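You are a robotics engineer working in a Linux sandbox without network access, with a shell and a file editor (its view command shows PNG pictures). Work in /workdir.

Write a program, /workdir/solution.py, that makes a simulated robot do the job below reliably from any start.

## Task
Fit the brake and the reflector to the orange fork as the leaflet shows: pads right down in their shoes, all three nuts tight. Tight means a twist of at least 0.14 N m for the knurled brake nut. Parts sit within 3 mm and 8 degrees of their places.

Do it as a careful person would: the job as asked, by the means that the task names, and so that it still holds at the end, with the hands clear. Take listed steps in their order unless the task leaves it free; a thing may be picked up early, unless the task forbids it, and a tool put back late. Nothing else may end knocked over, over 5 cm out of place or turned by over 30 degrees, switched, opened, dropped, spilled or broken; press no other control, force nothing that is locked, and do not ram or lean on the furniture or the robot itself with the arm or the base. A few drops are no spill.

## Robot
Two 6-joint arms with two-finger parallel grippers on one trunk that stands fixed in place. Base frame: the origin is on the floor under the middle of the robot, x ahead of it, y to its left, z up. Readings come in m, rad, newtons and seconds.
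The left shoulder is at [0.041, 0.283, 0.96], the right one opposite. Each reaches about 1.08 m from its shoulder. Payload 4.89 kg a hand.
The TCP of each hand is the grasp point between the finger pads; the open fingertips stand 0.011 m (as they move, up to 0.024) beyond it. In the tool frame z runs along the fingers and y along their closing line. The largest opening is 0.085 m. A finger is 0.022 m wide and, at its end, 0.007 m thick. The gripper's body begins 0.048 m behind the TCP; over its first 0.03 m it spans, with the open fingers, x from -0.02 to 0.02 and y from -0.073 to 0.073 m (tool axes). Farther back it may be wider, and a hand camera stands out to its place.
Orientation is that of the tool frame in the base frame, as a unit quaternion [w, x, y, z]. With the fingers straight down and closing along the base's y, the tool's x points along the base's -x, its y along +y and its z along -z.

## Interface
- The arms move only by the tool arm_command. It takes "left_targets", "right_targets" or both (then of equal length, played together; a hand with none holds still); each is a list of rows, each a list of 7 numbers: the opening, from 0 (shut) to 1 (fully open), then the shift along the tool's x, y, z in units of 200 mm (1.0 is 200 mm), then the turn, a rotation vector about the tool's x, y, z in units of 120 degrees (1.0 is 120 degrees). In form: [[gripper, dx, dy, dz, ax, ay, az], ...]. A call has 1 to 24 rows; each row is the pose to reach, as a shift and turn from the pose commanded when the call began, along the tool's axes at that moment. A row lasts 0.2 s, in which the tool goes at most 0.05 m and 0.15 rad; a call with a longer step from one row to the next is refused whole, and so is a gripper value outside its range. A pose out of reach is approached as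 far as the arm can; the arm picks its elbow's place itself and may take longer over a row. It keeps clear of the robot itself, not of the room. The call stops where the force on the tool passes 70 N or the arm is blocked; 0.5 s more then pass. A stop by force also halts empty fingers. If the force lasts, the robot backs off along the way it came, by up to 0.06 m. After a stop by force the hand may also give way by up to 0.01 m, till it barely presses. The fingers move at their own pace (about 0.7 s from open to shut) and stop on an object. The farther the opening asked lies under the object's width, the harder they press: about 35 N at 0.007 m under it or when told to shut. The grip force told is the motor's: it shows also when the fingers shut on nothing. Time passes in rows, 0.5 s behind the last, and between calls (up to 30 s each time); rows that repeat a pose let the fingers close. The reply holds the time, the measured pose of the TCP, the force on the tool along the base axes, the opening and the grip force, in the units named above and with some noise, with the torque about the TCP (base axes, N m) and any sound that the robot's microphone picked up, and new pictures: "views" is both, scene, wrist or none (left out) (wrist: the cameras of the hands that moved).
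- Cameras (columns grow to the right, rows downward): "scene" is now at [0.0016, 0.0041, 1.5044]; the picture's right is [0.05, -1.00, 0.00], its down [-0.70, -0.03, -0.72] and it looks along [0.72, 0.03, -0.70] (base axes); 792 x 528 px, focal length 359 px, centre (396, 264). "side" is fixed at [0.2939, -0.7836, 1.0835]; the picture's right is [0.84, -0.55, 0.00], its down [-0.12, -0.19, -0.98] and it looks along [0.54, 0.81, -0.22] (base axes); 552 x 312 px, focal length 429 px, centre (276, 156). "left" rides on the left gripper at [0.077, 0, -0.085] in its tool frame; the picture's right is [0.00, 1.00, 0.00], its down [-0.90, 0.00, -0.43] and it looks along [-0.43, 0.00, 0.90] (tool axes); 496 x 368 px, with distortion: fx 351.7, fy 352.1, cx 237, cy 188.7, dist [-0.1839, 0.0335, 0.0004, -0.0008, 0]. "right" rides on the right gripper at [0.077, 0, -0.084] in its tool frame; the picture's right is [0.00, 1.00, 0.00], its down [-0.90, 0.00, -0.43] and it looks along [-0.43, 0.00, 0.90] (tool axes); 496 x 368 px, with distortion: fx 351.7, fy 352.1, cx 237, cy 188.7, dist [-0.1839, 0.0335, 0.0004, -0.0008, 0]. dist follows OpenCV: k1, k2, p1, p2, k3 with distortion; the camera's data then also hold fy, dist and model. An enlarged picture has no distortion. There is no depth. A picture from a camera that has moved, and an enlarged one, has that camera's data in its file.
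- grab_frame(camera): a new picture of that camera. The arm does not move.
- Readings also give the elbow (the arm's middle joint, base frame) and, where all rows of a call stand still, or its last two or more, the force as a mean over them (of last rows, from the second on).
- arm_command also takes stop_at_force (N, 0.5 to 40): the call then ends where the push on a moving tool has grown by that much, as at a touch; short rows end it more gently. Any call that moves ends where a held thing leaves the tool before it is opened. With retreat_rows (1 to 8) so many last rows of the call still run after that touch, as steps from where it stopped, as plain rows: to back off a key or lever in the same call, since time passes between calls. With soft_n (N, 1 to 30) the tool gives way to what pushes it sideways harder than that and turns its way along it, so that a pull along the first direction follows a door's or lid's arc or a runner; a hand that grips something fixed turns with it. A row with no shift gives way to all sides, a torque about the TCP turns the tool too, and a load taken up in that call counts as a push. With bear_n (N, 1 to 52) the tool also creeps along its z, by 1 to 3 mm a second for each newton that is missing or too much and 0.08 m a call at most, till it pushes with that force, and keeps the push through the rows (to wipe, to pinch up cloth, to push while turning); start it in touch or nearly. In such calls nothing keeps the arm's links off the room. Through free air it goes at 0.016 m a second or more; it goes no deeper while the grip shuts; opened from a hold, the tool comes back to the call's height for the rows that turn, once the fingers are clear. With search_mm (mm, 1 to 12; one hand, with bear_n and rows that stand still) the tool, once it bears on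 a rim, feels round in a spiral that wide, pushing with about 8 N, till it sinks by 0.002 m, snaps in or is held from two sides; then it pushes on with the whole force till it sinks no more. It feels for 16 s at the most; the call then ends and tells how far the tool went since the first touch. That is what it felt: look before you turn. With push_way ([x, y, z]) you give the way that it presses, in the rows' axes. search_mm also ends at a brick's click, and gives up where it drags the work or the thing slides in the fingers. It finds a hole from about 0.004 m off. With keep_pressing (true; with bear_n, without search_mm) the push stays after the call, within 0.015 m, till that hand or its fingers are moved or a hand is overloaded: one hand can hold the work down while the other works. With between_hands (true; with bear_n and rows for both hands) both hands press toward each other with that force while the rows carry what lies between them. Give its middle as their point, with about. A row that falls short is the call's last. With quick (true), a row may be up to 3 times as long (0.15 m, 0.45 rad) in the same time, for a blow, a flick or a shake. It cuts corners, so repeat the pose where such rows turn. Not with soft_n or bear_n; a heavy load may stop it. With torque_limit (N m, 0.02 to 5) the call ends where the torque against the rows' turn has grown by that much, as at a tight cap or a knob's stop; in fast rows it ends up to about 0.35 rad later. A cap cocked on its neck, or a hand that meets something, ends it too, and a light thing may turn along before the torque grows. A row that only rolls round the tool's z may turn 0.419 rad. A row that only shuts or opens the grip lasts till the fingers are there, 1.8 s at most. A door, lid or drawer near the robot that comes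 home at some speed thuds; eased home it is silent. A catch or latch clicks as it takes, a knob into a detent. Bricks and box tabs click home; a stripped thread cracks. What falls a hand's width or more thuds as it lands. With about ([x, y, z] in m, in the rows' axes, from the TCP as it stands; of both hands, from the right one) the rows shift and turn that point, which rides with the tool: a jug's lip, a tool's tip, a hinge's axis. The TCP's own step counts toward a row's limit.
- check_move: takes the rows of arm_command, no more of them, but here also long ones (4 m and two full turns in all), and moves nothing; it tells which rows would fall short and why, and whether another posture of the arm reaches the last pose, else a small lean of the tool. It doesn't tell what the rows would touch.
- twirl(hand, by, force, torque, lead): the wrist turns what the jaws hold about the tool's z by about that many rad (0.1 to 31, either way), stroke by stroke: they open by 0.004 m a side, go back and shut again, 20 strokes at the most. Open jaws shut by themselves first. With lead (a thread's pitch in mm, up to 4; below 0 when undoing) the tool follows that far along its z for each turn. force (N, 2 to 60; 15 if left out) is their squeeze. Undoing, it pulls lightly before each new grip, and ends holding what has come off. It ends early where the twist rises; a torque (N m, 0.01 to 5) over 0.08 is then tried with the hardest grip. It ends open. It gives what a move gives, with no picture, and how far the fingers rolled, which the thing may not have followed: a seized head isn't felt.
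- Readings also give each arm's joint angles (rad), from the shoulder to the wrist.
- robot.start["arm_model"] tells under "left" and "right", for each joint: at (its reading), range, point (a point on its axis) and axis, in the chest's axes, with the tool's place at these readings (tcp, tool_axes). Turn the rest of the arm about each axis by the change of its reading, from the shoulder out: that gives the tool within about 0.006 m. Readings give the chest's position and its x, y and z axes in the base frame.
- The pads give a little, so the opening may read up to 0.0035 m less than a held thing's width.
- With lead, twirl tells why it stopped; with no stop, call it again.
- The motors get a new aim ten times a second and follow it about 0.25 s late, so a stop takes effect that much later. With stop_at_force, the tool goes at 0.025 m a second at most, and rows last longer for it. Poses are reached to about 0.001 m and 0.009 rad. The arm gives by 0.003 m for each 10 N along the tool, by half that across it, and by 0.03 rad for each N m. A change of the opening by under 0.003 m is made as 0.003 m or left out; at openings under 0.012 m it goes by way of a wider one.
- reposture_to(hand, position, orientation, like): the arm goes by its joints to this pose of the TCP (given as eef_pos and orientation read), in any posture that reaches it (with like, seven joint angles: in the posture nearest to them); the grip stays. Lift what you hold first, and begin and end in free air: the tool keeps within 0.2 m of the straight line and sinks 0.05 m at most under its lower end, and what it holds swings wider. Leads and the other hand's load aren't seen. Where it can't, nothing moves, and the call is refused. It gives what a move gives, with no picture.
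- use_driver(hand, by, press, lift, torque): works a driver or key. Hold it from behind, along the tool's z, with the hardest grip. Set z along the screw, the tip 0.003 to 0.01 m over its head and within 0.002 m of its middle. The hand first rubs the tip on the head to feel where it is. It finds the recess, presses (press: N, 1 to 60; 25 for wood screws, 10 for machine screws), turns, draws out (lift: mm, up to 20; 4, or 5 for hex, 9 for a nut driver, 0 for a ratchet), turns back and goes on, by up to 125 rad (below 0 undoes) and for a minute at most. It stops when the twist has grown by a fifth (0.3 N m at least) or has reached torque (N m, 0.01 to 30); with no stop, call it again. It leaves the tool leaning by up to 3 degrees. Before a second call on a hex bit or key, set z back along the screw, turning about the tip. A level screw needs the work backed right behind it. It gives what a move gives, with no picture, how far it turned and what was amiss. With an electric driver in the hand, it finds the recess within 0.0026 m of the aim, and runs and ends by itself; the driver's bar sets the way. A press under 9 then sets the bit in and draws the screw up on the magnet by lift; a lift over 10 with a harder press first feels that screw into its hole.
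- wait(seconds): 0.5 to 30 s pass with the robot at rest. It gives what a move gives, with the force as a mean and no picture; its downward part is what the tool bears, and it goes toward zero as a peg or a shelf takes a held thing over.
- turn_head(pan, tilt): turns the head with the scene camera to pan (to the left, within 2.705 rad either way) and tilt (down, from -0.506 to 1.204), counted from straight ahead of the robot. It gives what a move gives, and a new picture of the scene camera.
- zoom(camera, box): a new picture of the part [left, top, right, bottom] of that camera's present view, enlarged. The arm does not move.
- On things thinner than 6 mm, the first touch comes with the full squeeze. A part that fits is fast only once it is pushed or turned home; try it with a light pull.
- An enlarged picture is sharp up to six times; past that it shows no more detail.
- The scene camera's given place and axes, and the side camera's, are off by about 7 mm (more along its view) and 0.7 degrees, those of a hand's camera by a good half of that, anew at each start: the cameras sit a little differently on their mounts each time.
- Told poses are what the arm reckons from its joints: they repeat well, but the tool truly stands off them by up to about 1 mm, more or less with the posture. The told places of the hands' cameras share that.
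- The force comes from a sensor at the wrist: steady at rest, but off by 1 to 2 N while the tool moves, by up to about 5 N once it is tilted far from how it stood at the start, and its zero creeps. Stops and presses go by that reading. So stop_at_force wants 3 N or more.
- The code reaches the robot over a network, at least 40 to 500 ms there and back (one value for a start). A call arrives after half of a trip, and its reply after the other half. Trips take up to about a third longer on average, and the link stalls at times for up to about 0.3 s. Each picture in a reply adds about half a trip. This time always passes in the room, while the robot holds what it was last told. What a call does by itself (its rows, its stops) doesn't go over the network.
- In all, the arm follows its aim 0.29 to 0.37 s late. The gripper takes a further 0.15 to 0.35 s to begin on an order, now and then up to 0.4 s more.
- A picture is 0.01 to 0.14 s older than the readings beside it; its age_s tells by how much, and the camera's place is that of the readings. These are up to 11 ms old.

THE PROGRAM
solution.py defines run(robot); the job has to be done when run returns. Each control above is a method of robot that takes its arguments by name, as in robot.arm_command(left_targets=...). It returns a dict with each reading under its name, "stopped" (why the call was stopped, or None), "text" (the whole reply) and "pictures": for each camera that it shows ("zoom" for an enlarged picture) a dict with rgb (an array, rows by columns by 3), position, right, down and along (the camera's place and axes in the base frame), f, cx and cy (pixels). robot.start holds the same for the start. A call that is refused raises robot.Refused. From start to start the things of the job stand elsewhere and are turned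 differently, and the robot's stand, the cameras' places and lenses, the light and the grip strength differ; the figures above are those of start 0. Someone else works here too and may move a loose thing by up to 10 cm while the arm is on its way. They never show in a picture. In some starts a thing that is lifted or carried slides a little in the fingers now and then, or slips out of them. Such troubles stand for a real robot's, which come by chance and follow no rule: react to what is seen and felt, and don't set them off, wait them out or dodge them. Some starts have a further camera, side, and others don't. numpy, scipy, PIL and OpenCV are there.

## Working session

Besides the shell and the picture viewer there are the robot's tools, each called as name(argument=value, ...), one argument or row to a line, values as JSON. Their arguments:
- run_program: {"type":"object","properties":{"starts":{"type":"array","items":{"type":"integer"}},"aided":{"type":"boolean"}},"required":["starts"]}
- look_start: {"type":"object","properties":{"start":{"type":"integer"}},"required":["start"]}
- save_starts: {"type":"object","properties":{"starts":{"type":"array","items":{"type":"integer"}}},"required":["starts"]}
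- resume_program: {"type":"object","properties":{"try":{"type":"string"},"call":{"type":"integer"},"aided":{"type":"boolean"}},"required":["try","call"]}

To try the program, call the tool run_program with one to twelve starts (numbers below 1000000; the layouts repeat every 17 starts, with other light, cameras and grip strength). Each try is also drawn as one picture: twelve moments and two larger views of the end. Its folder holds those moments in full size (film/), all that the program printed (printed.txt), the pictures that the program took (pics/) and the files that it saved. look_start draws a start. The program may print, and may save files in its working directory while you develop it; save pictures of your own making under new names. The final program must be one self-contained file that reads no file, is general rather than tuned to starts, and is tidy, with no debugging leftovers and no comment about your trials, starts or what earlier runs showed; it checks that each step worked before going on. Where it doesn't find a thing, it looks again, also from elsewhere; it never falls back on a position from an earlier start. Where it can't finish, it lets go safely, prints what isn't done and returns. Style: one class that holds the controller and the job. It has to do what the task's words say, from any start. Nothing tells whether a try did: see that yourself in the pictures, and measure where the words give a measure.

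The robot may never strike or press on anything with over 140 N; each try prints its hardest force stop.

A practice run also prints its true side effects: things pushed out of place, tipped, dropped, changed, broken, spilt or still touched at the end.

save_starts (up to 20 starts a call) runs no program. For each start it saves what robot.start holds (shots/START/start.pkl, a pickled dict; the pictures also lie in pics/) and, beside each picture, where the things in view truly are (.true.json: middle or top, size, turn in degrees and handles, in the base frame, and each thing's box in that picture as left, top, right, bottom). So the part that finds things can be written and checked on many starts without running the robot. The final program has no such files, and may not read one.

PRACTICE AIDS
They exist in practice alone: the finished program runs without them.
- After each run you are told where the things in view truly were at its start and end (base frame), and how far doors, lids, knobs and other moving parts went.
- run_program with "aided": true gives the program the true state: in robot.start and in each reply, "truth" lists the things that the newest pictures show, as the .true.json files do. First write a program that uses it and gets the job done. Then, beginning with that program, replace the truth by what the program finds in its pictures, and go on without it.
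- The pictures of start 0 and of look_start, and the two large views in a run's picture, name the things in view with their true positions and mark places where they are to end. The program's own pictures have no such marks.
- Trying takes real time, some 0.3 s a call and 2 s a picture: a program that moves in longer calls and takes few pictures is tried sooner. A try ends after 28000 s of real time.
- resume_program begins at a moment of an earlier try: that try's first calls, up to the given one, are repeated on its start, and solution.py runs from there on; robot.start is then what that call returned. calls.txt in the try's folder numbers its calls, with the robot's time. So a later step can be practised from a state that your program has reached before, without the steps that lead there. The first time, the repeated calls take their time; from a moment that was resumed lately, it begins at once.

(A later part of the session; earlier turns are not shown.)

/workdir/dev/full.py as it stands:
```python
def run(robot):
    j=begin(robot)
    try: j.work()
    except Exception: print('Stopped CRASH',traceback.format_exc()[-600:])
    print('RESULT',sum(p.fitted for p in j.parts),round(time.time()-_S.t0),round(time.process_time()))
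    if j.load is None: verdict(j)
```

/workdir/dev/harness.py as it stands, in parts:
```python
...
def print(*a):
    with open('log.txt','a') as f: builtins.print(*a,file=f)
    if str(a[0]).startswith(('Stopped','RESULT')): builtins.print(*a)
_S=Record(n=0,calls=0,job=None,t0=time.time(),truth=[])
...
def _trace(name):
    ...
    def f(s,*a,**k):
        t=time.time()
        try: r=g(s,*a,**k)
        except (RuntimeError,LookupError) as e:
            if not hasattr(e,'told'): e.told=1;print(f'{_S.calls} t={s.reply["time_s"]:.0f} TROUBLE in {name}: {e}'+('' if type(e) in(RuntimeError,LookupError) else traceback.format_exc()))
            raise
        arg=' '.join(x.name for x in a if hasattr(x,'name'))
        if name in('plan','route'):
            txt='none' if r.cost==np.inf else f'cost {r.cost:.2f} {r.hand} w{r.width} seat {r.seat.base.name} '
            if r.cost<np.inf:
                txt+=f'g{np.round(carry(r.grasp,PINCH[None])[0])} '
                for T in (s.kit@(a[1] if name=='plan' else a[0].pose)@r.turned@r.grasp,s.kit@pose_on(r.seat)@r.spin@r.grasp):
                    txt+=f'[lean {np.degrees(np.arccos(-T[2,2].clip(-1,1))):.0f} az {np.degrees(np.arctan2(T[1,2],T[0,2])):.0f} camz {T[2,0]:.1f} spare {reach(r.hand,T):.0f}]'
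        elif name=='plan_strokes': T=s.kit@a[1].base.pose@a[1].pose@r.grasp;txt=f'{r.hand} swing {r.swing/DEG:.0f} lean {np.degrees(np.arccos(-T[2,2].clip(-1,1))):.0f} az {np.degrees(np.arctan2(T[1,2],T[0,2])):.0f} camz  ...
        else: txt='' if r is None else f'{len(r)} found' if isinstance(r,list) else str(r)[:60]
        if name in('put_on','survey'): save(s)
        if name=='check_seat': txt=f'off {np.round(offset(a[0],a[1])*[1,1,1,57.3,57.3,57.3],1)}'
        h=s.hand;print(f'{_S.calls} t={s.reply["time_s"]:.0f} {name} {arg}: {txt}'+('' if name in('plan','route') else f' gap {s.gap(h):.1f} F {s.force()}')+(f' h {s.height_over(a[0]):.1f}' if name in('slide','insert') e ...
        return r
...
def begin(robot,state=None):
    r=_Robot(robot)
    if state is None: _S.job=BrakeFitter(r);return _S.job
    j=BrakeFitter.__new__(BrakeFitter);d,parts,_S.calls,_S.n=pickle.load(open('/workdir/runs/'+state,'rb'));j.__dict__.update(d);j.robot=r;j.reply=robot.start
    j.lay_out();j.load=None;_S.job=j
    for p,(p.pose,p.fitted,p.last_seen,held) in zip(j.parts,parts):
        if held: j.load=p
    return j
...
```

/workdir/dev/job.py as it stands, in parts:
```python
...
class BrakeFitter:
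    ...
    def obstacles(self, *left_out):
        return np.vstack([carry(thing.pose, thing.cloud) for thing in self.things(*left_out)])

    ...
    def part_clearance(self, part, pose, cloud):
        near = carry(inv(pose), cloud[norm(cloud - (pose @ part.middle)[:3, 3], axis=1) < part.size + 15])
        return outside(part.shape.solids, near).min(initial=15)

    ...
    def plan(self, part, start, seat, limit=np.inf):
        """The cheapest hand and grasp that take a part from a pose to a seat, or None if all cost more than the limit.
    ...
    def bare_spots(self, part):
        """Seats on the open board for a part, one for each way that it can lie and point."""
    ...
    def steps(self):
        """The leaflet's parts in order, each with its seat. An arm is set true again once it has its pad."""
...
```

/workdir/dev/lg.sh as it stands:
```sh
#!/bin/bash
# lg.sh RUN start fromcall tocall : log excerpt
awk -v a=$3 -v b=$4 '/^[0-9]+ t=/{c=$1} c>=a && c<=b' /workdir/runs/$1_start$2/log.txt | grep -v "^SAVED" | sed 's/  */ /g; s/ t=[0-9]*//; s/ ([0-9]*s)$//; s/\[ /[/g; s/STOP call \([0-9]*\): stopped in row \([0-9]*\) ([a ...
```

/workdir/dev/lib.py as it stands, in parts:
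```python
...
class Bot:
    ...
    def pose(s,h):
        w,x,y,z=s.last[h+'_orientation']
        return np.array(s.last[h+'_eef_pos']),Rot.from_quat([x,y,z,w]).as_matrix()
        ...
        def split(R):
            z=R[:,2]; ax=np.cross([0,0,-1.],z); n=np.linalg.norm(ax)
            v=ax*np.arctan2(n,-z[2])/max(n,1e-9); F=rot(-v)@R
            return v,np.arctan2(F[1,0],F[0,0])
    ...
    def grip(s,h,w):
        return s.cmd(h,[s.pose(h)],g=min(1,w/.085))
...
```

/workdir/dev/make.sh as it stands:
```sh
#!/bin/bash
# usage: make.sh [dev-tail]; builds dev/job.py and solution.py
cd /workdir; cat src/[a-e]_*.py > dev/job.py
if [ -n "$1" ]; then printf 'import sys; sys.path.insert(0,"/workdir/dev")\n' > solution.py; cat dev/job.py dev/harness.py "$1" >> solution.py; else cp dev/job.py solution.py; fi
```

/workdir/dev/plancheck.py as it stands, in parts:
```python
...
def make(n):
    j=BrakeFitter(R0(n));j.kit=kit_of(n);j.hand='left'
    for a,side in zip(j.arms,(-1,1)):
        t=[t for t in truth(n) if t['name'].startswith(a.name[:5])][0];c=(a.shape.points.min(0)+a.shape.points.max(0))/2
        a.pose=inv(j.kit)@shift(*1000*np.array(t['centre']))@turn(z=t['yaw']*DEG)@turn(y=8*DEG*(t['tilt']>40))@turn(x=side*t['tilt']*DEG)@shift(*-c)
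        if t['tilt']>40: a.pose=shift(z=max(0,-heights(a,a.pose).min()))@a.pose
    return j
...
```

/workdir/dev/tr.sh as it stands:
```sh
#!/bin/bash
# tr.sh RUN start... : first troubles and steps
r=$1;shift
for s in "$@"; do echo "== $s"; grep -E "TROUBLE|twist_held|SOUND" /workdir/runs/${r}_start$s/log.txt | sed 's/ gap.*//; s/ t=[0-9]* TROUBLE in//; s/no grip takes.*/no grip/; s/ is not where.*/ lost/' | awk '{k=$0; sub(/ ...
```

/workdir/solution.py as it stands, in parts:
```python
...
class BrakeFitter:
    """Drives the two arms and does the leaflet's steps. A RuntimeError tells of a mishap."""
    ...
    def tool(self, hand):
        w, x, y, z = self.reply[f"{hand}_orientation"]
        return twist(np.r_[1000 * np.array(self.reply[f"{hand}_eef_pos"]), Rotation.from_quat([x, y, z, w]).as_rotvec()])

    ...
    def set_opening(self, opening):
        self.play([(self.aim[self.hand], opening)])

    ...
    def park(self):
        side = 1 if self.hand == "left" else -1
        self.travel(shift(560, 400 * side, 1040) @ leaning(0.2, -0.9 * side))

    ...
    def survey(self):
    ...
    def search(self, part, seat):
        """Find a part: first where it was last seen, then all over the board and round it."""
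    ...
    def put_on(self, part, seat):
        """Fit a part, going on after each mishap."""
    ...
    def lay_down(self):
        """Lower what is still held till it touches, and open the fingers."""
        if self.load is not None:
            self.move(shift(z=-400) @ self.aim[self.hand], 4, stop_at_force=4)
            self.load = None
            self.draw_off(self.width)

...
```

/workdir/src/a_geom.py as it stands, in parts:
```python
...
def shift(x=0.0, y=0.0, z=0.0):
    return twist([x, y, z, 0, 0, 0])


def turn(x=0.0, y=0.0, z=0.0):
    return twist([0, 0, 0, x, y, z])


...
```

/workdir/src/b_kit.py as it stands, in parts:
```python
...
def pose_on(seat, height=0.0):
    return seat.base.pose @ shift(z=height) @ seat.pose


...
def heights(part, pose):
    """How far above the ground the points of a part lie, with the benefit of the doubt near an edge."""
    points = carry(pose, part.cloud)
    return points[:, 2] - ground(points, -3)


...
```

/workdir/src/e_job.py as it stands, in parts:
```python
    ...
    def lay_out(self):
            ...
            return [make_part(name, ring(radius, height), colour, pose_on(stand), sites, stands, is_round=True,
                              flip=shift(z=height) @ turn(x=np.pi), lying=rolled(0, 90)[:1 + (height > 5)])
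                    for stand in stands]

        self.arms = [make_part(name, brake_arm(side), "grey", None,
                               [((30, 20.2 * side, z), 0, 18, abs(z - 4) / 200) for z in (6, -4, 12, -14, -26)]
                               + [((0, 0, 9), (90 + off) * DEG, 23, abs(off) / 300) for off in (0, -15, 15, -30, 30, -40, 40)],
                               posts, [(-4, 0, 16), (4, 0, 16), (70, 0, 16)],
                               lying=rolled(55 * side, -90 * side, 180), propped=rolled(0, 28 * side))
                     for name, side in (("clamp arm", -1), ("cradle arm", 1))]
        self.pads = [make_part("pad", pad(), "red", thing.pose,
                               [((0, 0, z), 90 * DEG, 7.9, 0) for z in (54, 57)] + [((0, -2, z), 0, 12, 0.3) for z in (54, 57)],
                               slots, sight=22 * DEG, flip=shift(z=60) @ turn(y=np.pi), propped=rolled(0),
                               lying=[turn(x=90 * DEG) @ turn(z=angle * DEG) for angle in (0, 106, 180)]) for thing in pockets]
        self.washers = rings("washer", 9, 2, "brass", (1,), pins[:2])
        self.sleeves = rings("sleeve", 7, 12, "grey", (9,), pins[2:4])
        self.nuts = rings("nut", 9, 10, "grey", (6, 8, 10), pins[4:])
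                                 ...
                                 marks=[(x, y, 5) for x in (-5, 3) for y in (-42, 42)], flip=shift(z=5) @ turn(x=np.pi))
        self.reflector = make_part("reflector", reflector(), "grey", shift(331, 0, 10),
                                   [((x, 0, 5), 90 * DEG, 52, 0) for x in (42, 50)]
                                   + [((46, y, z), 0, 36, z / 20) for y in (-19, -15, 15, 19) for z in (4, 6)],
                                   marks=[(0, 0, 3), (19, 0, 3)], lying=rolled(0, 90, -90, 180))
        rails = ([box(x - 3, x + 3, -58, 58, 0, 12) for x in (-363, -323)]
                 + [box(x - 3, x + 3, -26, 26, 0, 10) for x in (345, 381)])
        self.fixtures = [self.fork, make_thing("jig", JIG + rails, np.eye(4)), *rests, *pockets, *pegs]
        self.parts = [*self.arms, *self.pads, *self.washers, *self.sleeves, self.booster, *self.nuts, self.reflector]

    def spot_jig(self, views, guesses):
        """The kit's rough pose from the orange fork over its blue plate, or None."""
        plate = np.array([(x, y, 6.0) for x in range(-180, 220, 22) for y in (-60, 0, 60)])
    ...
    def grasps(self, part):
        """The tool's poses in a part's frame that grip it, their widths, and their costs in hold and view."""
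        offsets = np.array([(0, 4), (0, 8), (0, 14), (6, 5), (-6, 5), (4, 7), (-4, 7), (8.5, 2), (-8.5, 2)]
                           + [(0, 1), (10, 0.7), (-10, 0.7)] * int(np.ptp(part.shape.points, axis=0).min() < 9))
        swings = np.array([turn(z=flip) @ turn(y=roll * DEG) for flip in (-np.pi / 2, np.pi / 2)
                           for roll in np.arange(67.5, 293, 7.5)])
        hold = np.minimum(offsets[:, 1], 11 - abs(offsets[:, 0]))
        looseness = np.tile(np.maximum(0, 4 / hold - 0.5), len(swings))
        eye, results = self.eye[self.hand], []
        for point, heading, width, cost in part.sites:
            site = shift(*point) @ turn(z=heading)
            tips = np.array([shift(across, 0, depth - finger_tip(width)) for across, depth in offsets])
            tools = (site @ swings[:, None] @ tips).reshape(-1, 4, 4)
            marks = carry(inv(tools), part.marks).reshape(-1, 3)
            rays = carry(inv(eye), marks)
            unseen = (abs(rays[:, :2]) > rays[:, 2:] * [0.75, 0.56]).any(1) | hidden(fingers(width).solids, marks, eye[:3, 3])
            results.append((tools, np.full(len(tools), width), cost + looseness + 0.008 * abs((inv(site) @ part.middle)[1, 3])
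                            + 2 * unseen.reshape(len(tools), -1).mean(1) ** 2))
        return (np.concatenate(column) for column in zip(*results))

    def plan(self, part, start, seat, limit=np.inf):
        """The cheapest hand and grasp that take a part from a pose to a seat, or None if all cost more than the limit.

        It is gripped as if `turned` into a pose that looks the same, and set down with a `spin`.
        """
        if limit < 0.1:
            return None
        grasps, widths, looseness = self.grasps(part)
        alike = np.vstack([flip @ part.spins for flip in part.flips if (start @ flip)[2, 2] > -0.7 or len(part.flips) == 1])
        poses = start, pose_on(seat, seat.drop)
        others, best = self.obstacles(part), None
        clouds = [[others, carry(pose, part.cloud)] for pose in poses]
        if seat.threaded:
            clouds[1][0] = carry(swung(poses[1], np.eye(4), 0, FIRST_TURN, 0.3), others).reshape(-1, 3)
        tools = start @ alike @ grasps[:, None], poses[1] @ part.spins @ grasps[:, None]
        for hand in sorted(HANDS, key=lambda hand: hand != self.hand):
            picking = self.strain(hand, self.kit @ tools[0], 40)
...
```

```bash
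cd /workdir; cp -r src src_ctx7a; python3 - <<'E'
import re
p='src/e_job.py';s=open(p).read()
s=s.replace("""                           for roll in np.arange(67.5, 293, 7.5)])""","""                           for roll in np.arange(0, 360, 7.5) if abs(roll - 180) < 113 or len(part.flips) == 1])""")
s=s.replace("""        eye, results = self.eye[self.hand], []""","""        eye, results = self.eye["left"], []""")
s=s.replace("""        return (np.concatenate(column) for column in zip(*results))""","""        return [np.concatenate(column) for column in zip(*results)]""")
s=s.replace("""        grasps, widths, looseness = self.grasps(part)
""","""        grasps, widths, looseness = part.grasps
""")
s=s.replace("""self.booster, *self.nuts, self.reflector]
""","""self.booster, *self.nuts, self.reflector]
        for part in self.parts:
            part.grasps = self.grasps(part)
""")
open(p,'w').write(s)
E
dev/make.sh dev/full.py; cd dev; export OMP_NUM_THREADS=1; time timeout 550 python3 dropcheck.py 2,11 0,1,13 4
```

```text
ok   L2 k0 s0 clamp arm lie0 at [ 265. -196.] hd 20 steps 1 0s | 2.08 l w18 fork
FAIL L2 k0 s1 clamp arm lie1 at [ 223. -181.] hd 141 steps 1 9s | NO GRIP 9s
FAIL L2 k0 s2 clamp arm lie2 at [ 243. -159.] hd 62 steps 1 17s | NO GRIP 17s
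ok   L2 k0 s3 clamp arm lie0 at [ 285. -218.] hd 32 steps 1 0s | 1.02 l w18 fork
ok   L2 k1 s0 cradle arm lie0 at [-247. -169.] hd -16 steps 1 3s | 4.72 l w18 fork
ok   L2 k1 s1 cradle arm lie1 at [-313. -188.] hd -61 steps 2 11s | 2.05 l w18 board > 4.19 l w23 fork
ok   L2 k1 s2 cradle arm lie2 at [-300. -185.] hd -10 steps 3 22s | 3.01 l w18 board > 3.41 l w23 rest > 0.94 l w23 fork
FAIL L2 k1 s3 cradle arm lie0 at [-220.  -86.] hd -115 steps 1 6s | NO GRIP 6s
ok   L2 k13 s0 reflector lie0 at [290.   4.] hd -126 steps 2 6s | 1.86 r w36 board > 1.77 r w52 fork
ok   L2 k13 s1 reflector lie1 at [310. -39.] hd 117 steps 3 61s | 0.97 r w36 board > 3.28 r w36 board > 1.75 r w52 fork
ok   L2 k13 s2 reflector lie2 at [317.  -2.] hd -110 steps 2 5s | 0.97 r w36 board > 2.56 l w36 fork
ok   L2 k13 s3 reflector lie3 at [299.  14.] hd -20 steps 3 38s | 1.88 r w52 board > 2.79 r w36 board > 2.36 r w36 fork
ok   L11 k0 s0 clamp arm lie0 at [ 253. -176.] hd 47 steps 1 0s | 1.05 r w18 fork
FAIL L11 k0 s1 clamp arm lie1 at [ 261. -222.] hd 30 steps 1 11s | NO GRIP 11s
FAIL L11 k0 s2 clamp arm lie2 at [ 212. -163.] hd -35 steps 1 9s | NO GRIP 9s
ok   L11 k0 s3 clamp arm lie0 at [ 256. -210.] hd -171 steps 1 0s | 1.05 r w18 fork
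ok   L11 k1 s0 cradle arm lie0 at [-259.  -93.] hd 12 steps 2 5s | 1.43 l w18 rest > 1.45 l w23 fork
ok   L11 k1 s1 cradle arm lie1 at [-262.  -27.] hd -86 steps 2 11s | 2.96 l w18 board > 4.19 l w23 fork
ok   L11 k1 s2 cradle arm lie2 at [-254. -102.] hd 173 steps 3 23s | 0.47 l w18 board > 3.87 l w23 board > 4.19 l w23 fork
ok   L11 k1 s3 cradle arm lie0 at [-264.  -62.] hd 18 steps 2 4s | 1.26 l w18 rest > 1.45 l w23 fork
ok   L11 k13 s0 reflector lie0 at [298. -20.] hd 97 steps 1 2s | 4.65 r w36 fork
FAIL L11 k13 s1 reflector lie1 at [291.  27.] hd -81 steps 1 1s | NO GRIP 1s
FAIL L11 k13 s2 reflector lie2 at [330.  -3.] hd -85 steps 1 1s | NO GRIP 1s
ok   L11 k13 s3 reflector lie3 at [268. -10.] hd 146 steps 3 37s | 2.38 r w52 board > 2.79 r w36 board > 3.30 r w36 fork
real	2m41.866s
user	4m42.130s
sys	0m5.321s
```

```bash
cd /workdir/dev; export OMP_NUM_THREADS=1; cat > dbg1.py <<'E'
from plancheck import *
def case(n,k,seed):
    rng=np.random.default_rng(seed*1000+k*17+n);j=make(n);st=j.steps()
    for part,seat in st[:k]: part.pose=pose_on(seat)
    part,seat=st[k];home=part.pose[:2,3].copy();li=seed%len(part.lying)
    while 1:
        xy=home+(pose_on(seat)[:2,3]-home)*rng.uniform(0,.4)+rng.normal(size=2)*25
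        P=shift(*xy)@turn(z=rng.uniform(0,6.3))@part.lying[li]
        if j.part_clearance(part,P,j.obstacles(part))>3 and abs(heights(part,P).min())<1: break
    part.pose=P;return j,part,seat
def name(part,s):
    for i,l in enumerate(part.lying):
        T=s.pose@inv(l)
        if T[2,2]>.999: return f'lie{i} {np.round(T[:2,3])} hd{np.degrees(np.arctan2(T[1,0],T[0,0])):.0f}'
if __name__=='__main__':
  for a in sys.argv[1:]:
    j,part,seat=case(*map(int,a.split(',')));print('CASE',a)
    for s in j.bare_spots(part):
        r=j.plan(part,part.pose,s);r2=j.plan(part,s.pose,seat);r3=[j.plan(part,s.pose,q) for q in part.stands]
        print(' ',name(part,s),r and round(r.cost,1),'-> seat',r2 and round(r2.cost,1),[q and round(q.cost,1) for q in r3])
E
python3 dbg1.py 2,0,1 2,0,2 2>&1 | cut -c1-100
```

```text
CASE 2,0,1
  lie0 [ 300. -195.] hd0 None -> seat 4.9 [None, np.float64(0.7)]
  lie0 [-230. -195.] hd45 None -> seat 0.8 [np.float64(0.7), np.float64(0.7)]
  lie0 [ 200. -195.] hd90 None -> seat 0.8 [np.float64(0.7), np.float64(0.7)]
  lie0 [ 200. -195.] hd180 None -> seat 0.8 [np.float64(0.7), np.float64(0.7)]
  lie0 [ 200. -195.] hd-90 None -> seat 0.8 [np.float64(0.7), np.float64(0.7)]
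  lie1 [ 200. -195.] hd0 2.1 -> seat None [None, None]
  lie1 [ 300. -195.] hd45 2.5 -> seat None [None, None]
  lie1 [ 200. -195.] hd90 2.1 -> seat None [None, None]
  lie1 [ 300. -195.] hd180 2.1 -> seat None [None, None]
  lie1 [ 200. -195.] hd-135 2.1 -> seat None [None, None]
  lie1 [ 200. -195.] hd-90 2.1 -> seat None [None, None]
  lie2 [ 200. -195.] hd0 3.2 -> seat None [None, None]
  lie2 [ 300. -195.] hd45 3.2 -> seat None [None, None]
  lie2 [ 200. -195.] hd90 3.2 -> seat None [None, None]
  lie2 [ 200. -195.] hd180 3.2 -> seat None [None, None]
  lie2 [ 200. -195.] hd-135 3.2 -> seat None [None, None]
  lie2 [ 200. -195.] hd-90 3.2 -> seat None [None, None]
  lie2 [ 300. -195.] hd-45 3.2 -> seat None [None, None]
CASE 2,0,2
  lie0 [ 300. -195.] hd0 None -> seat 4.9 [None, np.float64(0.7)]
  lie0 [-230. -195.] hd45 None -> seat 0.8 [np.float64(0.7), np.float64(0.7)]
  lie0 [ 200. -195.] hd90 None -> seat 0.8 [np.float64(0.7), np.float64(0.7)]
  lie0 [ 200. -195.] hd180 None -> seat 0.8 [np.float64(0.7), np.float64(0.7)]
  lie0 [ 200. -195.] hd-90 None -> seat 0.8 [np.float64(0.7), np.float64(0.7)]
  lie1 [ 200. -195.] hd0 None -> seat None [None, None]
  lie1 [ 300. -195.] hd45 None -> seat None [None, None]
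  lie1 [ 200. -195.] hd90 4.2 -> seat None [None, None]
  lie1 [ 300. -195.] hd180 None -> seat None [None, None]
  lie1 [ 200. -195.] hd-135 None -> seat None [None, None]
  lie1 [ 200. -195.] hd-90 None -> seat None [None, None]
  lie2 [ 200. -195.] hd0 0.6 -> seat None [None, None]
  lie2 [ 300. -195.] hd45 0.7 -> seat None [None, None]
  lie2 [ 200. -195.] hd90 0.6 -> seat None [None, None]
  lie2 [ 200. -195.] hd180 0.7 -> seat None [None, None]
  lie2 [ 200. -195.] hd-135 0.7 -> seat None [None, None]
  lie2 [ 200. -195.] hd-90 0.9 -> seat None [None, None]
  lie2 [ 300. -195.] hd-45 0.8 -> seat None [None, None]
```

```bash
cd /workdir; dev/tr.sh 025 35 53 71 215 17 125 143 197 89 33 179; for s in 35 53 71 215; do echo == $s; grep -E "confirm q|fit[0-9]+ confirm" runs/025_start$s/log.txt | sed 's/\[.*\] err/err/' | head -12; done
```

```text
== 35
94 line_up: the cradle arm lost | 556 t=1132 twist_held : 0.13418993926711453 | 590 t=1183 twist_held : 0.15792334977080216 | 624 t=1236 twist_held : 0.14473170978017078 | 658 t=1290 twist_held : 0.16808594625508114 | 800 t=1631 twist_held : 0.14626328848046338 | 834 t=1686 twist_held : 0.1516748742865568 | 868 t=1741 twist_held : 0.16533129003427643 | 902 t=1796 twist_held : 0.1581340836851235 | 1086 t=2191 twist_held : 0.16157967482709007 | 1120 t=2247 twist_held : 0.16378951013663262 | 1154 t=2302 twist_held : 0.15678381347734693 | 1188 t=2356 twist_held : 0.1493675630393051 | 

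== 53
  SOUND call 505: None | 505 line_up: the nut lost | 679 t=1283 twist_held : 0.12816459475590505 | 713 t=1334 twist_held : 0.12535201584040734 | 747 t=1386 twist_held : 0.13324249207010902 | 781 t=1437 twist_held : 0.12036712754944648 | 837 t=1537 twist_held : 0.12697543288598892 | 871 t=1588 twist_held : 0.12691171805112544 | 905 t=1638 twist_held : 0.11198703777376505 | 939 t=1690 twist_held : 0.13527724285091242 | 997 t=1798 twist_held : 0.13110321403831 | 1031 t=1849 twist_held : 0.12893672011865476 | 1065 t=1900 twist_held : 0.10651444652852711 | 1099 t=1951 twist_held : 0.131353874387497

== 71
384 line_up: the booster lost | 727 t=1555 twist_held : 0.13171621023264296 | 761 t=1616 twist_held : 0.11946834142817664 | 795 t=1676 twist_held : 0.150760825531663 | 829 t=1738 twist_held : 0.12467964861471276 | 972 t=2121 twist_held : 0.12020443415597121 | 1006 t=2182 twist_held : 0.1377428644340785 | 1040 t=2244 twist_held : 0.12986737320186054 | 1074 t=2306 twist_held : 0.12094929718879942 | 1130 t=2430 twist_held : 0.12453562936814794 | 1164 t=2493 twist_held : 0.1251290031597562 | 1198 t=2554 twist_held : 0.14603963427150587 | 1232 t=2615 twist_held : 0.12280742776273378 | 1283 t=2716 t

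== 215
62 line_up: the clamp arm has slid too far in the fingers | 106 line_up: the clamp arm lost | 184 line_up: the cradle arm lost | 207 route: the cradle arm can't be gripped where it lies | 427 put_on: the cradle arm can't be gripped where it lies | 

== 17
468 t=888 twist_held : 0.16664700558618378 | 502 t=937 twist_held : 0.14322217853524763 | 536 t=986 twist_held : 0.17219528896067327 | 685 t=1320 twist_held : 0.13973661782114563 | 719 t=1369 twist_held : 0.14764666889282774 | 753 t=1419 twist_held : 0.1532628499151852 | 787 t=1468 twist_held : 0.149930799146293 | 952 t=1818 twist_held : 0.14094732298618212 | 986 t=1868 twist_held : 0.1453118077783526 | 1020 t=1919 twist_held : 0.14423378751194488 | 1054 t=1969 twist_held : 0.15698372649325465 | 

== 125
525 t=1084 twist_held : 0.1526143482940674 | 559 t=1140 twist_held : 0.15643561464589925 | 593 t=1193 twist_held : 0.14242040376365045 | 627 t=1248 twist_held : 0.15155720216299762 | 919 t=1835 twist_held : 0.1330907617987584 | 953 t=1891 twist_held : 0.09396889443915468 | 987 t=1946 twist_held : 0.13046904526320627 | 1021 t=2001 twist_held : 0.12982000183562317 | 1079 t=2117 twist_held : 0.14707977443054182 | 1113 t=2172 twist_held : 0.15878859870773077 | 1147 t=2228 twist_held : 0.1362309332837452 | 1181 t=2284 twist_held : 0.15941568801860698 | 1362 t=2679 twist_held : 0.17128611711423858 |

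== 143
505 t=1075 twist_held : 0.16913488878454552 | 539 t=1129 twist_held : 0.14407815187512046 | 573 t=1183 twist_held : 0.17634148203438968 | 717 t=1543 twist_held : 0.19940358718113288 | 885 t=1928 twist_held : 0.19283840794666607 | 

== 197
115 check_seat: the cradle arm lost | 574 t=1310 twist_held : 0.13121406720546272 | 608 t=1372 twist_held : 0.1760699104077269 | 747 t=1752 twist_held : 0.14172427331549545 | 781 t=1816 twist_held : 0.12241812117708595 | 815 t=1878 twist_held : 0.13404271127649725 | 849 t=1940 twist_held : 0.18075309277144724 | 1016 t=2341 twist_held : 0.15829858695353896 | 1052 t=2410 twist_held : 0.1563098784668024 | 1088 t=2478 twist_held : 0.15218889990926596 | 1124 t=2548 twist_held : 0.13609772099350978 | 

== 89
493 t=1010 twist_held : 0.16779758771315595 | 527 t=1062 twist_held : 0.16658315603156393 | 561 t=1113 twist_held : 0.1471526619947482 | 595 t=1167 twist_held : 0.1337023520933201 | 728 t=1485 twist_held : 0.15568935381499 | 762 t=1541 twist_held : 0.15456226104754267 | 796 t=1596 twist_held : 0.15478371443789493 | 830 t=1652 twist_held : 0.1480346097861307 | 1012 t=2066 twist_held : 0.1854937112023191 | 

== 33
106 check_seat: the cradle arm lost | 610 t=1262 twist_held : 0.1712256092766306 | 758 t=1619 twist_held : 0.17231852945513781 | 943 t=2043 twist_held : 0.14619687283992316 | 979 t=2104 twist_held : 0.20327887649226709 | 

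== 179
521 t=1157 twist_held : 0.09730130014829128 | 555 t=1216 twist_held : 0.10391324895434044 | 589 t=1276 twist_held : 0.1335587099071402 | 623 t=1334 twist_held : 0.10045565591917777 | 677 t=1441 twist_held : 0.13850851944098216 | 711 t=1500 twist_held : 0.158911121651182 | 745 t=1558 twist_held : 0.11686239561725138 | 779 t=1617 twist_held : 0.17098211100862132 | 908 t=1958 twist_held : 0.09267400289045004 | 942 t=2018 twist_held : 0.10672492573448598 | 976 t=2078 twist_held : 0.11776722652170837 | 1010 t=2137 twist_held : 0.12281018978424198 | 1057 t=2223 twist_held : 0.10090180965928364 | 109

== 35
  fit034 confirm q=0.60 err [-0.6 -0.5  0.8] dyaw 0 tilt 55/55
== 53
  fit112 confirm q=0.46 err [-2.7 -0.3  0.6] tilt 31/0
== 71
  fit087 confirm q=0.67 err [-0.3  0.5 -0.4] dyaw 0 tilt 1/0
  fit099 confirm q=0.65 err [-0.5 -0.4 -0.1] dyaw -0 tilt 1/0
  fit111 confirm q=0.73 err [-0.6 -0.4 -0.9] dyaw -1 tilt 14/15
== 215
  fit037 confirm q=0.55 err [-0.2 -0.9 -0.4] dyaw 0 tilt 45/44
  fit057 confirm q=0.62 err [-0.2 -1.2  0.2] dyaw -0 tilt 179/179
  fit068 confirm q=0.61 err [-0.2 -1.2 -0.1] dyaw 0 tilt 179/179
  fit079 confirm q=0.63 err [-0.1 -1.3  0.3] dyaw 0 tilt 179/179
  fit090 confirm q=0.61 err [-0.1 -1.3  0. ] dyaw 0 tilt 179/179
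  fit101 confirm q=0.63 err [-0.2 -1.3 -0.2] dyaw 0 tilt 179/179
  fit112 confirm q=0.61 err [-0.1 -1.1 -0.1] dyaw -0 tilt 179/179
  fit123 confirm q=0.62 err [-0.3 -1.2 -0.1] dyaw 0 tilt 179/179
  fit134 confirm q=0.63 err [-0.3 -1.2 -0.4] dyaw 0 tilt 179/179
  fit145 confirm q=0.62 err [-0.1 -1.2  0.1] dyaw -0 tilt 179/179
  fit156 confirm q=0.63 err [-0.2 -1.4  0.1] dyaw 0 tilt 179/179
  fit167 confirm q=0.62 err [-0.3 -1.3 -0.1] dyaw -0 tilt 179/179
```

```bash
cd /workdir; sed -i 's/lying=rolled(55 \* side, -90 \* side, 180)/lying=rolled(55 * side, 90, -90, 180)/' src/e_job.py; dev/make.sh dev/full.py; cd dev; export OMP_NUM_THREADS=1; time timeout 570 python3 dropcheck.py 2,11 0,2,4,6,8,11 4 | cut -c1-150
```

```text
ok   L2 k0 s0 clamp arm lie0 at [ 265. -196.] hd 20 steps 1 0s | 2.08 l w18 fork
ok   L2 k0 s1 clamp arm lie1 at [ 223. -181.] hd 141 steps 3 32s | 3.21 r w18 board > 1.01 r w18 board > 3.10 r w18 fork
ok   L2 k0 s2 clamp arm lie2 at [ 275. -207.] hd 33 steps 2 2s | 0.38 l w18 board > 0.75 l w18 fork
ok   L2 k0 s3 clamp arm lie3 at [ 285. -255.] hd 150 steps 3 15s | 1.07 l w18 board > 0.38 l w18 board > 0.75 l w18 fork
ok   L2 k2 s0 pad lie0 at [-108. -113.] hd -44 steps 2 13s | 3.58 l w12.0 board > 6.98 l w12.0 clamp
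ok   L2 k2 s1 pad lie1 at [-148. -133.] hd 15 steps 3 16s | 6.85 l w7.9 board > 6.78 l w7.9 pocket > 1.12 l w12.0 clamp
FAIL L2 k2 s2 pad lie2 at [-101.  -96.] hd 98 steps 1 5s | NO GRIP 5s
ok   L2 k2 s3 pad lie0 at [-147. -132.] hd -84 steps 2 11s | 7.52 r w12.0 pocket > 1.97 l w12.0 clamp
ok   L2 k4 s0 pad lie0 at [-122. -129.] hd -12 steps 2 10s | 7.43 r w12.0 pocket > 1.27 l w12.0 cradle
ok   L2 k4 s1 pad lie1 at [-133. -138.] hd -130 steps 3 18s | 5.37 l w7.9 board > 6.77 l w7.9 pocket > 1.07 l w12.0 cradle
ok   L2 k4 s2 pad lie2 at [-142. -114.] hd -173 steps 2 5s | 2.95 r w12.0 pocket > 1.30 l w7.9 cradle
ok   L2 k4 s3 pad lie0 at [ -70. -156.] hd 127 steps 3 20s | 6.75 l w12.0 board > 6.87 r w12.0 pocket > 1.27 l w12.0 cradle
ok   L2 k6 s0 washer lie0 at [-54. -96.] hd 149 steps 1 6s | 6.13 l w18 fork
ok   L2 k6 s1 washer lie0 at [ -48. -175.] hd -18 steps 1 7s | 6.13 l w18 fork
ok   L2 k6 s2 washer lie0 at [ -73. -102.] hd -5 steps 1 6s | 6.13 l w18 fork
ok   L2 k6 s3 washer lie0 at [ -47. -168.] hd -118 steps 1 7s | 6.13 l w18 fork
ok   L2 k8 s0 sleeve lie0 at [-20. -80.] hd 61 steps 1 1s | 1.07 r w14 fork
ok   L2 k8 s1 sleeve lie1 at [-57. -89.] hd 59 steps 1 15s | 3.93 l w14 fork
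ok   L2 k8 s2 sleeve lie0 at [-50. -95.] hd -113 steps 1 0s | 0.49 l w14 fork
ok   L2 k8 s3 sleeve lie1 at [ -31. -100.] hd 141 steps 2 26s | 3.44 l w14 peg > 0.59 l w14 fork
ok   L2 k11 s0 nut lie0 at [ 43. -95.] hd -61 steps 1 1s | 0.53 l w18 fork
ok   L2 k11 s1 nut lie1 at [  43. -116.] hd 165 steps 1 1s | 2.03 l w18 fork
ok   L2 k11 s2 nut lie0 at [  11. -164.] hd -127 steps 1 1s | 0.53 l w18 fork
ok   L2 k11 s3 nut lie1 at [ 52. -85.] hd -150 steps 1 1s | 2.03 l w18 fork
ok   L11 k0 s0 clamp arm lie0 at [ 253. -176.] hd 47 steps 1 0s | 1.05 r w18 fork
ok   L11 k0 s1 clamp arm lie1 at [ 261. -222.] hd 30 steps 3 29s | 5.14 r w18 board > 1.06 r w18 board > 3.10 r w18 fork
ok   L11 k0 s2 clamp arm lie2 at [197. -96.] hd 86 steps 2 6s | 0.58 r w18 board > 0.85 r w18 fork
ok   L11 k0 s3 clamp arm lie3 at [ 256. -210.] hd -171 steps 2 16s | 1.02 l w18 board > 3.13 l w18 fork
ok   L11 k2 s0 pad lie0 at [-136. -127.] hd -67 steps 2 13s | 3.58 l w12.0 board > 7.41 r w12.0 clamp
ok   L11 k2 s1 pad lie1 at [-115. -108.] hd 39 steps 3 15s | 6.85 l w7.9 board > 6.77 l w7.9 pocket > 2.34 r w12.0 clamp
ok   L11 k2 s2 pad lie2 at [-111. -141.] hd -141 steps 4 23s | 1.16 l w12.0 board > 2.80 r w12.0 pocket > 0.35 l w7.9 pocket > 2.34 r w12.0 clamp
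ok   L11 k2 s3 pad lie0 at [-106.  -99.] hd 43 steps 2 9s | 6.87 r w12.0 pocket > 2.14 r w12.0 clamp
ok   L11 k4 s0 pad lie0 at [-115. -215.] hd 135 steps 3 16s | 6.87 r w12.0 pocket > 0.35 l w7.9 pocket > 1.78 r w12.0 cradle
ok   L11 k4 s1 pad lie1 at [ -69. -167.] hd -75 steps 2 10s | 6.93 l w7.9 pocket > 1.78 r w12.0 cradle
ok   L11 k4 s2 pad lie2 at [ -97. -118.] hd -7 steps 2 5s | 2.80 r w12.0 pocket > 1.58 r w12.0 cradle
ok   L11 k4 s3 pad lie0 at [-104. -109.] hd 49 steps 4 29s | 3.58 l w12.0 board > 6.87 r w12.0 pocket > 0.35 l w7.9 pocket > 1.78 r w12.0 cradle
ok   L11 k6 s0 washer lie0 at [  8. -81.] hd 62 steps 1 7s | 6.67 l w18 fork
ok   L11 k6 s1 washer lie0 at [ -32. -119.] hd 79 steps 1 7s | 6.67 l w18 fork
ok   L11 k6 s2 washer lie0 at [ -53. -155.] hd -95 steps 1 7s | 6.67 l w18 fork
ok   L11 k6 s3 washer lie0 at [ -71. -159.] hd -87 steps 1 7s | 6.67 l w18 fork
ok   L11 k8 s0 sleeve lie0 at [-120.  -86.] hd 45 steps 1 0s | 0.57 l w14 fork
ok   L11 k8 s1 sleeve lie1 at [-71. -87.] hd 96 steps 2 53s | 2.28 l w14 board > 4.01 l w14 fork
ok   L11 k8 s2 sleeve lie0 at [-71. -92.] hd -19 steps 1 0s | 0.57 l w14 fork
ok   L11 k8 s3 sleeve lie1 at [-100.  -92.] hd -36 steps 1 18s | 4.01 l w14 fork
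ok   L11 k11 s0 nut lie0 at [ 39. -86.] hd 65 steps 1 1s | 1.18 l w18 fork
ok   L11 k11 s1 nut lie1 at [ 67. -81.] hd 33 steps 1 4s | 2.62 l w18 fork
ok   L11 k11 s2 nut lie0 at [  42. -117.] hd -114 steps 1 1s | 1.18 l w18 fork
ok   L11 k11 s3 nut lie1 at [ -2. -95.] hd 174 steps 1 1s | 2.31 l w18 fork
real	4m29.038s
user	8m23.775s
sys	0m4.237s
```

```bash
cd /workdir; cat dev/y6.py | head -30; head -5 runs/025_start35/calls.txt; dev/lg.sh 025 35 80 100; sed -n 86,96p runs/025_start35/calls.txt | cut -c1-200; dev/lg.sh 025 53 495 506;  sed -n 500,507p runs/025_start53/calls.txt | cut -c1-200
```

```text
def run(robot):
    j=begin(robot);st=j.steps();j.survey()
    j.put_on(*st[-2]);st[-2][0].pose=pose_on(st[-2][1])
    nut,seat=st[-1];j.carry_on(nut,seat);save(j)
    T=j.reach_nut(nut,seat);H=j.hand;P=T.axis[:3,3].copy();h=offset(nut,seat)[2]
    def Y():
        y=yaw(j,P);return y[0] if y else None
    G=lambda:j.reply[H+'_grasp_force']
    print('X h',h,Y(),'lean',np.degrees(np.arccos(-(T.axis@T.grasp)[2,2].clip(-1,1))))
    for _ in range(int(5.3*np.pi/T.swing)): j.stroke(T)
    last=Y();stuck=0
    for k in range(30):
        j.swing(T,20*DEG,24);j.take_bearings(.7);t0=tz(j,T.axis);j.swing(T,20*DEG,9);row=[]
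        for a in (12,4,-4,-12,-20):
            j.swing(T,a*DEG,9);row.append(tz(j,T.axis)-t0)
        y=Y();print('X down',np.array(row),y,G())
        if y is not None and last is not None and not 25<(last-y)%360<300: stuck+=1
        last=y
        if stuck>=2: break
    save(j)
    def strokes(gap,n,**o):
        out=[]
        for _ in range(n):
            j.swing(T,30*DEG,24);j.take_bearings(.7);j.swing(T,-30*DEG,gap,**o);out.append(Y())
        return out
    def profile(gap):
        A=np.linspace(20,-20,13)*DEG;R=[]
        for g in (24,gap):
            j.swing(T,A[0],24)
            for a in A: j.swing(T,a,g);R.append(tz(j,T.axis))
1 4.8 s arm_command
2 9.3 s arm_command
3 10.5 s turn_head
4 13.8 s arm_command
5 13.9 s zoom
92 take cradle arm: gap 23.1 F [-4.7 -4. 7.4]
93 slide : False gap 22.8 F [-3.5 -3.5 2.3] h 13.7
 STOP 94 r4 held
94 TROUBLE in line_up: the cradle arm is not where it should be
 fit024 find_kit q=0.55 [-9.1 1.7 -0.6 0 0. 0.8] 
 fit025 find_kit q=0.62 [0.1 -0.2 -0.3 0 0. 0.1] 
86 176.7 s arm_command
87 177.7 s arm_command
88 177.8 s zoom
89 179.6 s arm_command
90 181.0 s arm_command
91 183.6 s arm_command
92 185.1 s arm_command
93 186.5 s arm_command
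94 188.0 s arm_command
95 189.6 s arm_command
96 191.0 s arm_command
503 take nut: gap 17.7 F [-0.4 -0.4 0 ]
504 slide : False gap 17.7 F [0. 0 -0.8] h 22.4
 STOP 505 r10 held
 SOUND call 505: None
505 TROUBLE in line_up: the nut is not where it should be
 fit101 find_kit q=0.46 [-23.5 0.4 0.9 0 0. 1.1] 
 fit102 find_kit q=0.57 [0.2 -0.2 -0.4 0 0 0. ] 
500 903.2 s arm_command
501 904.6 s arm_command
502 907.1 s arm_command
503 908.4 s arm_command
504 910.2 s arm_command
505 913.0 s arm_command
506 914.3 s arm_command
507 915.7 s arm_command
```

```bash
cd /workdir; grep -B3 -H "STOP.*held" runs/02[45]*/log.txt | sed 's/runs\///; s/log.txt//; s/  */ /g' | cut -c1-150 | head -60; grep -H "slid too far" runs/02[45]*/log.txt | cut -c1-150
```

```text
024_start0/-744 t=1588 insert : True gap 17.3 F [-2.1 -0.2 5.6] h 7.4 (39s)
024_start0/-746 t=1592 catch_thread : False gap 17.3 F [ 0.3 -0.4 -5.1] (24s)
024_start0/-747 t=1594 slide : False gap 17.3 F [ -0.4 -0.7 -18.8] h 15.0 (8s)
024_start0/: STOP call 748: stopped in row 1 (right hand): the held thing left the tool; the commanded pose is now the measured one
--
024_start12/-326 t=574 route nut: cost 0.38 left w18 seat fork [lean 40 az -105 camz 0.6 spare 113][lean 40 az -30 camz 0.6 spare 64] (1s)
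024_start12/- fit088 take q=0.82 [ 0.1 -0.1 -0.2 0. -0. -0. ]
024_start12/-332 t=584 take nut: gap 17.1 F [-0.9 0.2 3.3] (9s)
024_start12/: STOP call 333: stopped in row 5 (left hand): the held thing left the tool; the commanded pose is now the measured one
--
024_start2/-614 t=1191 insert : True gap 18.0 F [ 0.7 1. -1.8] h 4.9 (13s)
024_start2/-616 t=1196 catch_thread : False gap 18.0 F [ 5.3 0.7 -10.6] (38s)
024_start2/-617 t=1198 slide : False gap 18.0 F [ -1.7 1.6 -24.4] h 10.7 (12s)
024_start2/: STOP call 618: stopped in row 1 (left hand): the held thing left the tool; the commanded pose is now the measured one
--
024_start5/-382 t=649 route booster: cost 1.15 right w18.5 seat fork [lean 25 az 59 camz 0.4 spare 69][lean 25 az 60 camz 0.4 spare 67] (1s)
024_start5/- fit091 take q=0.63 [ 0.2 -0.6 -1.4 -0.4 0.3 0. ]
024_start5/-390 t=667 take booster: gap 20.1 F [ 0.3 2. -0.1] (17s)
024_start5/: STOP call 392: stopped in row 2 (right hand): the held thing left the tool; the commanded pose is now the measured one
--
025_start215/- fit026 come_to q=0.58 [-0.8 1.4 -0. 0. -0. -0.4] err [-0.9 -2. 1.7] dyaw -0 tilt 44/44
025_start215/-104 t=210 take clamp arm: gap 18.0 F [-0.3 -0.5 0.9] (27s)
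025_start215/-105 t=211 slide : False gap 18.0 F [-0.3 0. -0.2] h 15.0 (3s)
025_start215/: STOP call 106: stopped in row 5 (right hand): the held thing left the tool; the commanded pose is now the measured one
--
025_start215/- fit046 come_to q=0.68 [ 0.4 0.3 -0. 0. -0. -0.1] err [ 1.5 -0.8 0.8] dyaw -0 tilt 55/55
025_start215/-182 t=367 take cradle arm: gap 18.0 F [-0.9 0.6 1.1] (32s)
025_start215/-183 t=368 slide : False gap 18.0 F [-0.2 -1.1 -0.8] h 15.1 (2s)
025_start215/: STOP call 184: stopped in row 9 (left hand): the held thing left the tool; the commanded pose is now the measured one
--
025_start35/- fit023 come_to q=0.55 [-0. -0.1 -0. -0. 0. -0. ] err [ 0.1 -0.6 -0.1] dyaw -1 tilt 55/55
025_start35/-92 t=185 take cradle arm: gap 23.1 F [-4.7 -4. 7.4] (35s)
025_start35/-93 t=186 slide : False gap 22.8 F [-3.5 -3.5 2.3] h 13.7 (4s)
025_start35/: STOP call 94: stopped in row 4 (left hand): the held thing left the tool; the commanded pose is now the measured one
--
025_start53/- fit100 come_to q=0.84 [-0.2 -0.4 -0. 0. -0. 0. ] err [ 0.4 -0.1 -0.4] tilt 0/0
025_start53/-503 t=908 take nut: gap 17.7 F [-0.4 -0.4 0. ] (22s)
025_start53/-504 t=910 slide : False gap 17.7 F [ 0. 0. -0.8] h 22.4 (5s)
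025_start53/: STOP call 505: stopped in row 10 (left hand): the held thing left the tool; the commanded pose is now the measured one
--
025_start71/- fit077 come_to q=0.78 [-0. -0.3 -0. -0. 0. -0.2] err [0.4 0.1 0.1] dyaw -0 tilt 1/0
025_start71/-382 t=823 take booster: gap 18.2 F [ 1.5 -0.1 2.2] (23s)
025_start71/-383 t=824 slide : False gap 18.2 F [ 1. -0.3 0.6] h 15.0 (5s)
025_start71/: STOP call 384: stopped in row 5 (left hand): the held thing left the tool; the commanded pose is now the measured one
--
025_start71/- fit089 come_to q=0.73 [-0.2 -0.2 -0. 0. 0. -0.4] err [ 0.1 0. -0.2] dyaw -0 tilt 1/0
025_start71/-416 t=891 take booster: gap 18.9 F [-6.2 -0.3 3.6] (19s)
025_start71/-417 t=893 slide : False gap 18.9 F [1.1 0.1 0.8] h 15.7 (6s)
025_start71/: STOP call 418: stopped in row 4 (left hand): the held thing left the tool; the commanded pose is now the measured one
--
025_start71/- fit101 come_to q=0.70 [-0.1 -0.2 0. 0. -0. -0.5] err [-0.2 -0.4 -0.1] dyaw -1 tilt 1/0
025_start71/-450 t=959 take booster: gap 17.9 F [0.9 0.3 2. ] (19s)
025_start71/-451 t=960 slide : False gap 17.6 F [ 0.9 -0.2 0.4] h 14.6 (6s)
025_start71/: STOP call 452: stopped in row 6 (left hand): the held thing left the tool; the commanded pose is now the measured one
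runs/024_start2/log.txt:410 t=814 TROUBLE in line_up: the booster has slid too far in the fingers
runs/024_start4/log.txt:220 t=408 TROUBLE in line_up: the washer has slid too far in the fingers
runs/024_start4/log.txt:246 t=466 TROUBLE in line_up: the washer has slid too far in the fingers
runs/024_start4/log.txt:275 t=536 TROUBLE in line_up: the washer has slid too far in the fingers
runs/024_start4/log.txt:303 t=596 TROUBLE in line_up: the washer has slid too far in the fingers
runs/024_start4/log.txt:329 t=654 TROUBLE in line_up: the washer has slid too far in the fingers
runs/024_start4/log.txt:359 t=728 TROUBLE in line_up: the washer has slid too far in the fingers
runs/024_start4/log.txt:387 t=787 TROUBLE in line_up: the washer has slid too far in the fingers
runs/024_start4/log.txt:387 t=787 TROUBLE in put_on: the washer has slid too far in the fingers
runs/024_start4/log.txt:Stopped: the washer has slid too far in the fingers. Not fitted: washer, sleeve, sleeve, booster, nut, nut, reflector, nut
runs/024_start6/log.txt:193 t=383 TROUBLE in line_up: the pad has slid too far in the fingers
runs/024_start7/log.txt:447 t=765 TROUBLE in line_up: the booster has slid too far in the fingers
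runs/025_start215/log.txt:62 t=123 TROUBLE in line_up: the clamp arm has slid too far in the fingers
```

```bash
cd /workdir; cat > dev/z1.py <<'E'
import re
_N=int(re.search(r'start(\d+)',os.getcwd())[1]) if re.search(r'start(\d+)',os.getcwd()) else None
_follow=BrakeFitter.follow
def _f(s,poses,**o):
    p=s.load
    if p is not None and getattr(p,'drops',0)>0 and _S.final and _ins.currentframe().f_back.f_code.co_name=='travel':
        p.drops-=1;k=int(_S.rng.integers(2,9));poses=poses[:k]
        _follow(s,poses);s.load=None;s.set_opening(s.width+14);s.load=p
        print('INJECT',p.name,'row',k,'at',(inv(s.kit)@s.tool(s.hand)@s.grip@p.middle)[:3,3])
        s.set_opening(0);return False
    return _follow(s,poses,**o)
BrakeFitter.follow=_f
_route=BrakeFitter.route
def _r(s,part,seat):
    r=_route(s,part,seat);_S.final=r.seat is seat;return r
BrakeFitter.route=_r
_adv=BrakeFitter.advance
def _a(s,part,seat):
    if _S.calls>_S.limit: raise LookupError('dev limit')
    return _adv(s,part,seat)
BrakeFitter.advance=_a
def run(robot):
    j=begin(robot);st=j.steps();seed=int(abs(robot.start['pictures']['scene']['rgb'].astype(int).sum()))
    n=_N if _N is not None else seed;_S.rng=np.random.default_rng(n);g=n%3;_S.final=False
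    todo=[[(0,1),(1,1),(2,2),(4,2)],[(6,2),(8,2),(7,2),(9,2),(10,1)],[(13,3),(14,3),(6,1),(8,2)]][g];done=[]
    print('GROUP',g,_N,os.getcwd())
    try:
        j.survey()
        for k,d in todo:
            part,seat=st[k];part.drops=d;_S.limit=min(_S.calls+330+150*seat.threaded,850)
            try: j.put_on(part,seat);done.append(k)
            except (RuntimeError,LookupError) as e:
                print('FAILED',k,part.name,e);done.append(-k-100)
                if j.load is not None: j.lay_down()
                continue
            if k>1: part.pose=pose_on(seat)
        j.park()
    except Exception: print('Stopped CRASH',traceback.format_exc()[-600:])
    print('RESULT',g,done,_S.calls,round(time.time()-_S.t0),round(time.process_time()))
E
sed -i "s/txt='none' if r.cost==np.inf else/txt=/" dev/harness.py; dev/make.sh dev/z1.py; python3 -m pyflakes solution.py 2>/dev/null | head; python3 -c "import ast;ast.parse(open('/workdir/solution.py').read())"
```

```text
(no output)
```

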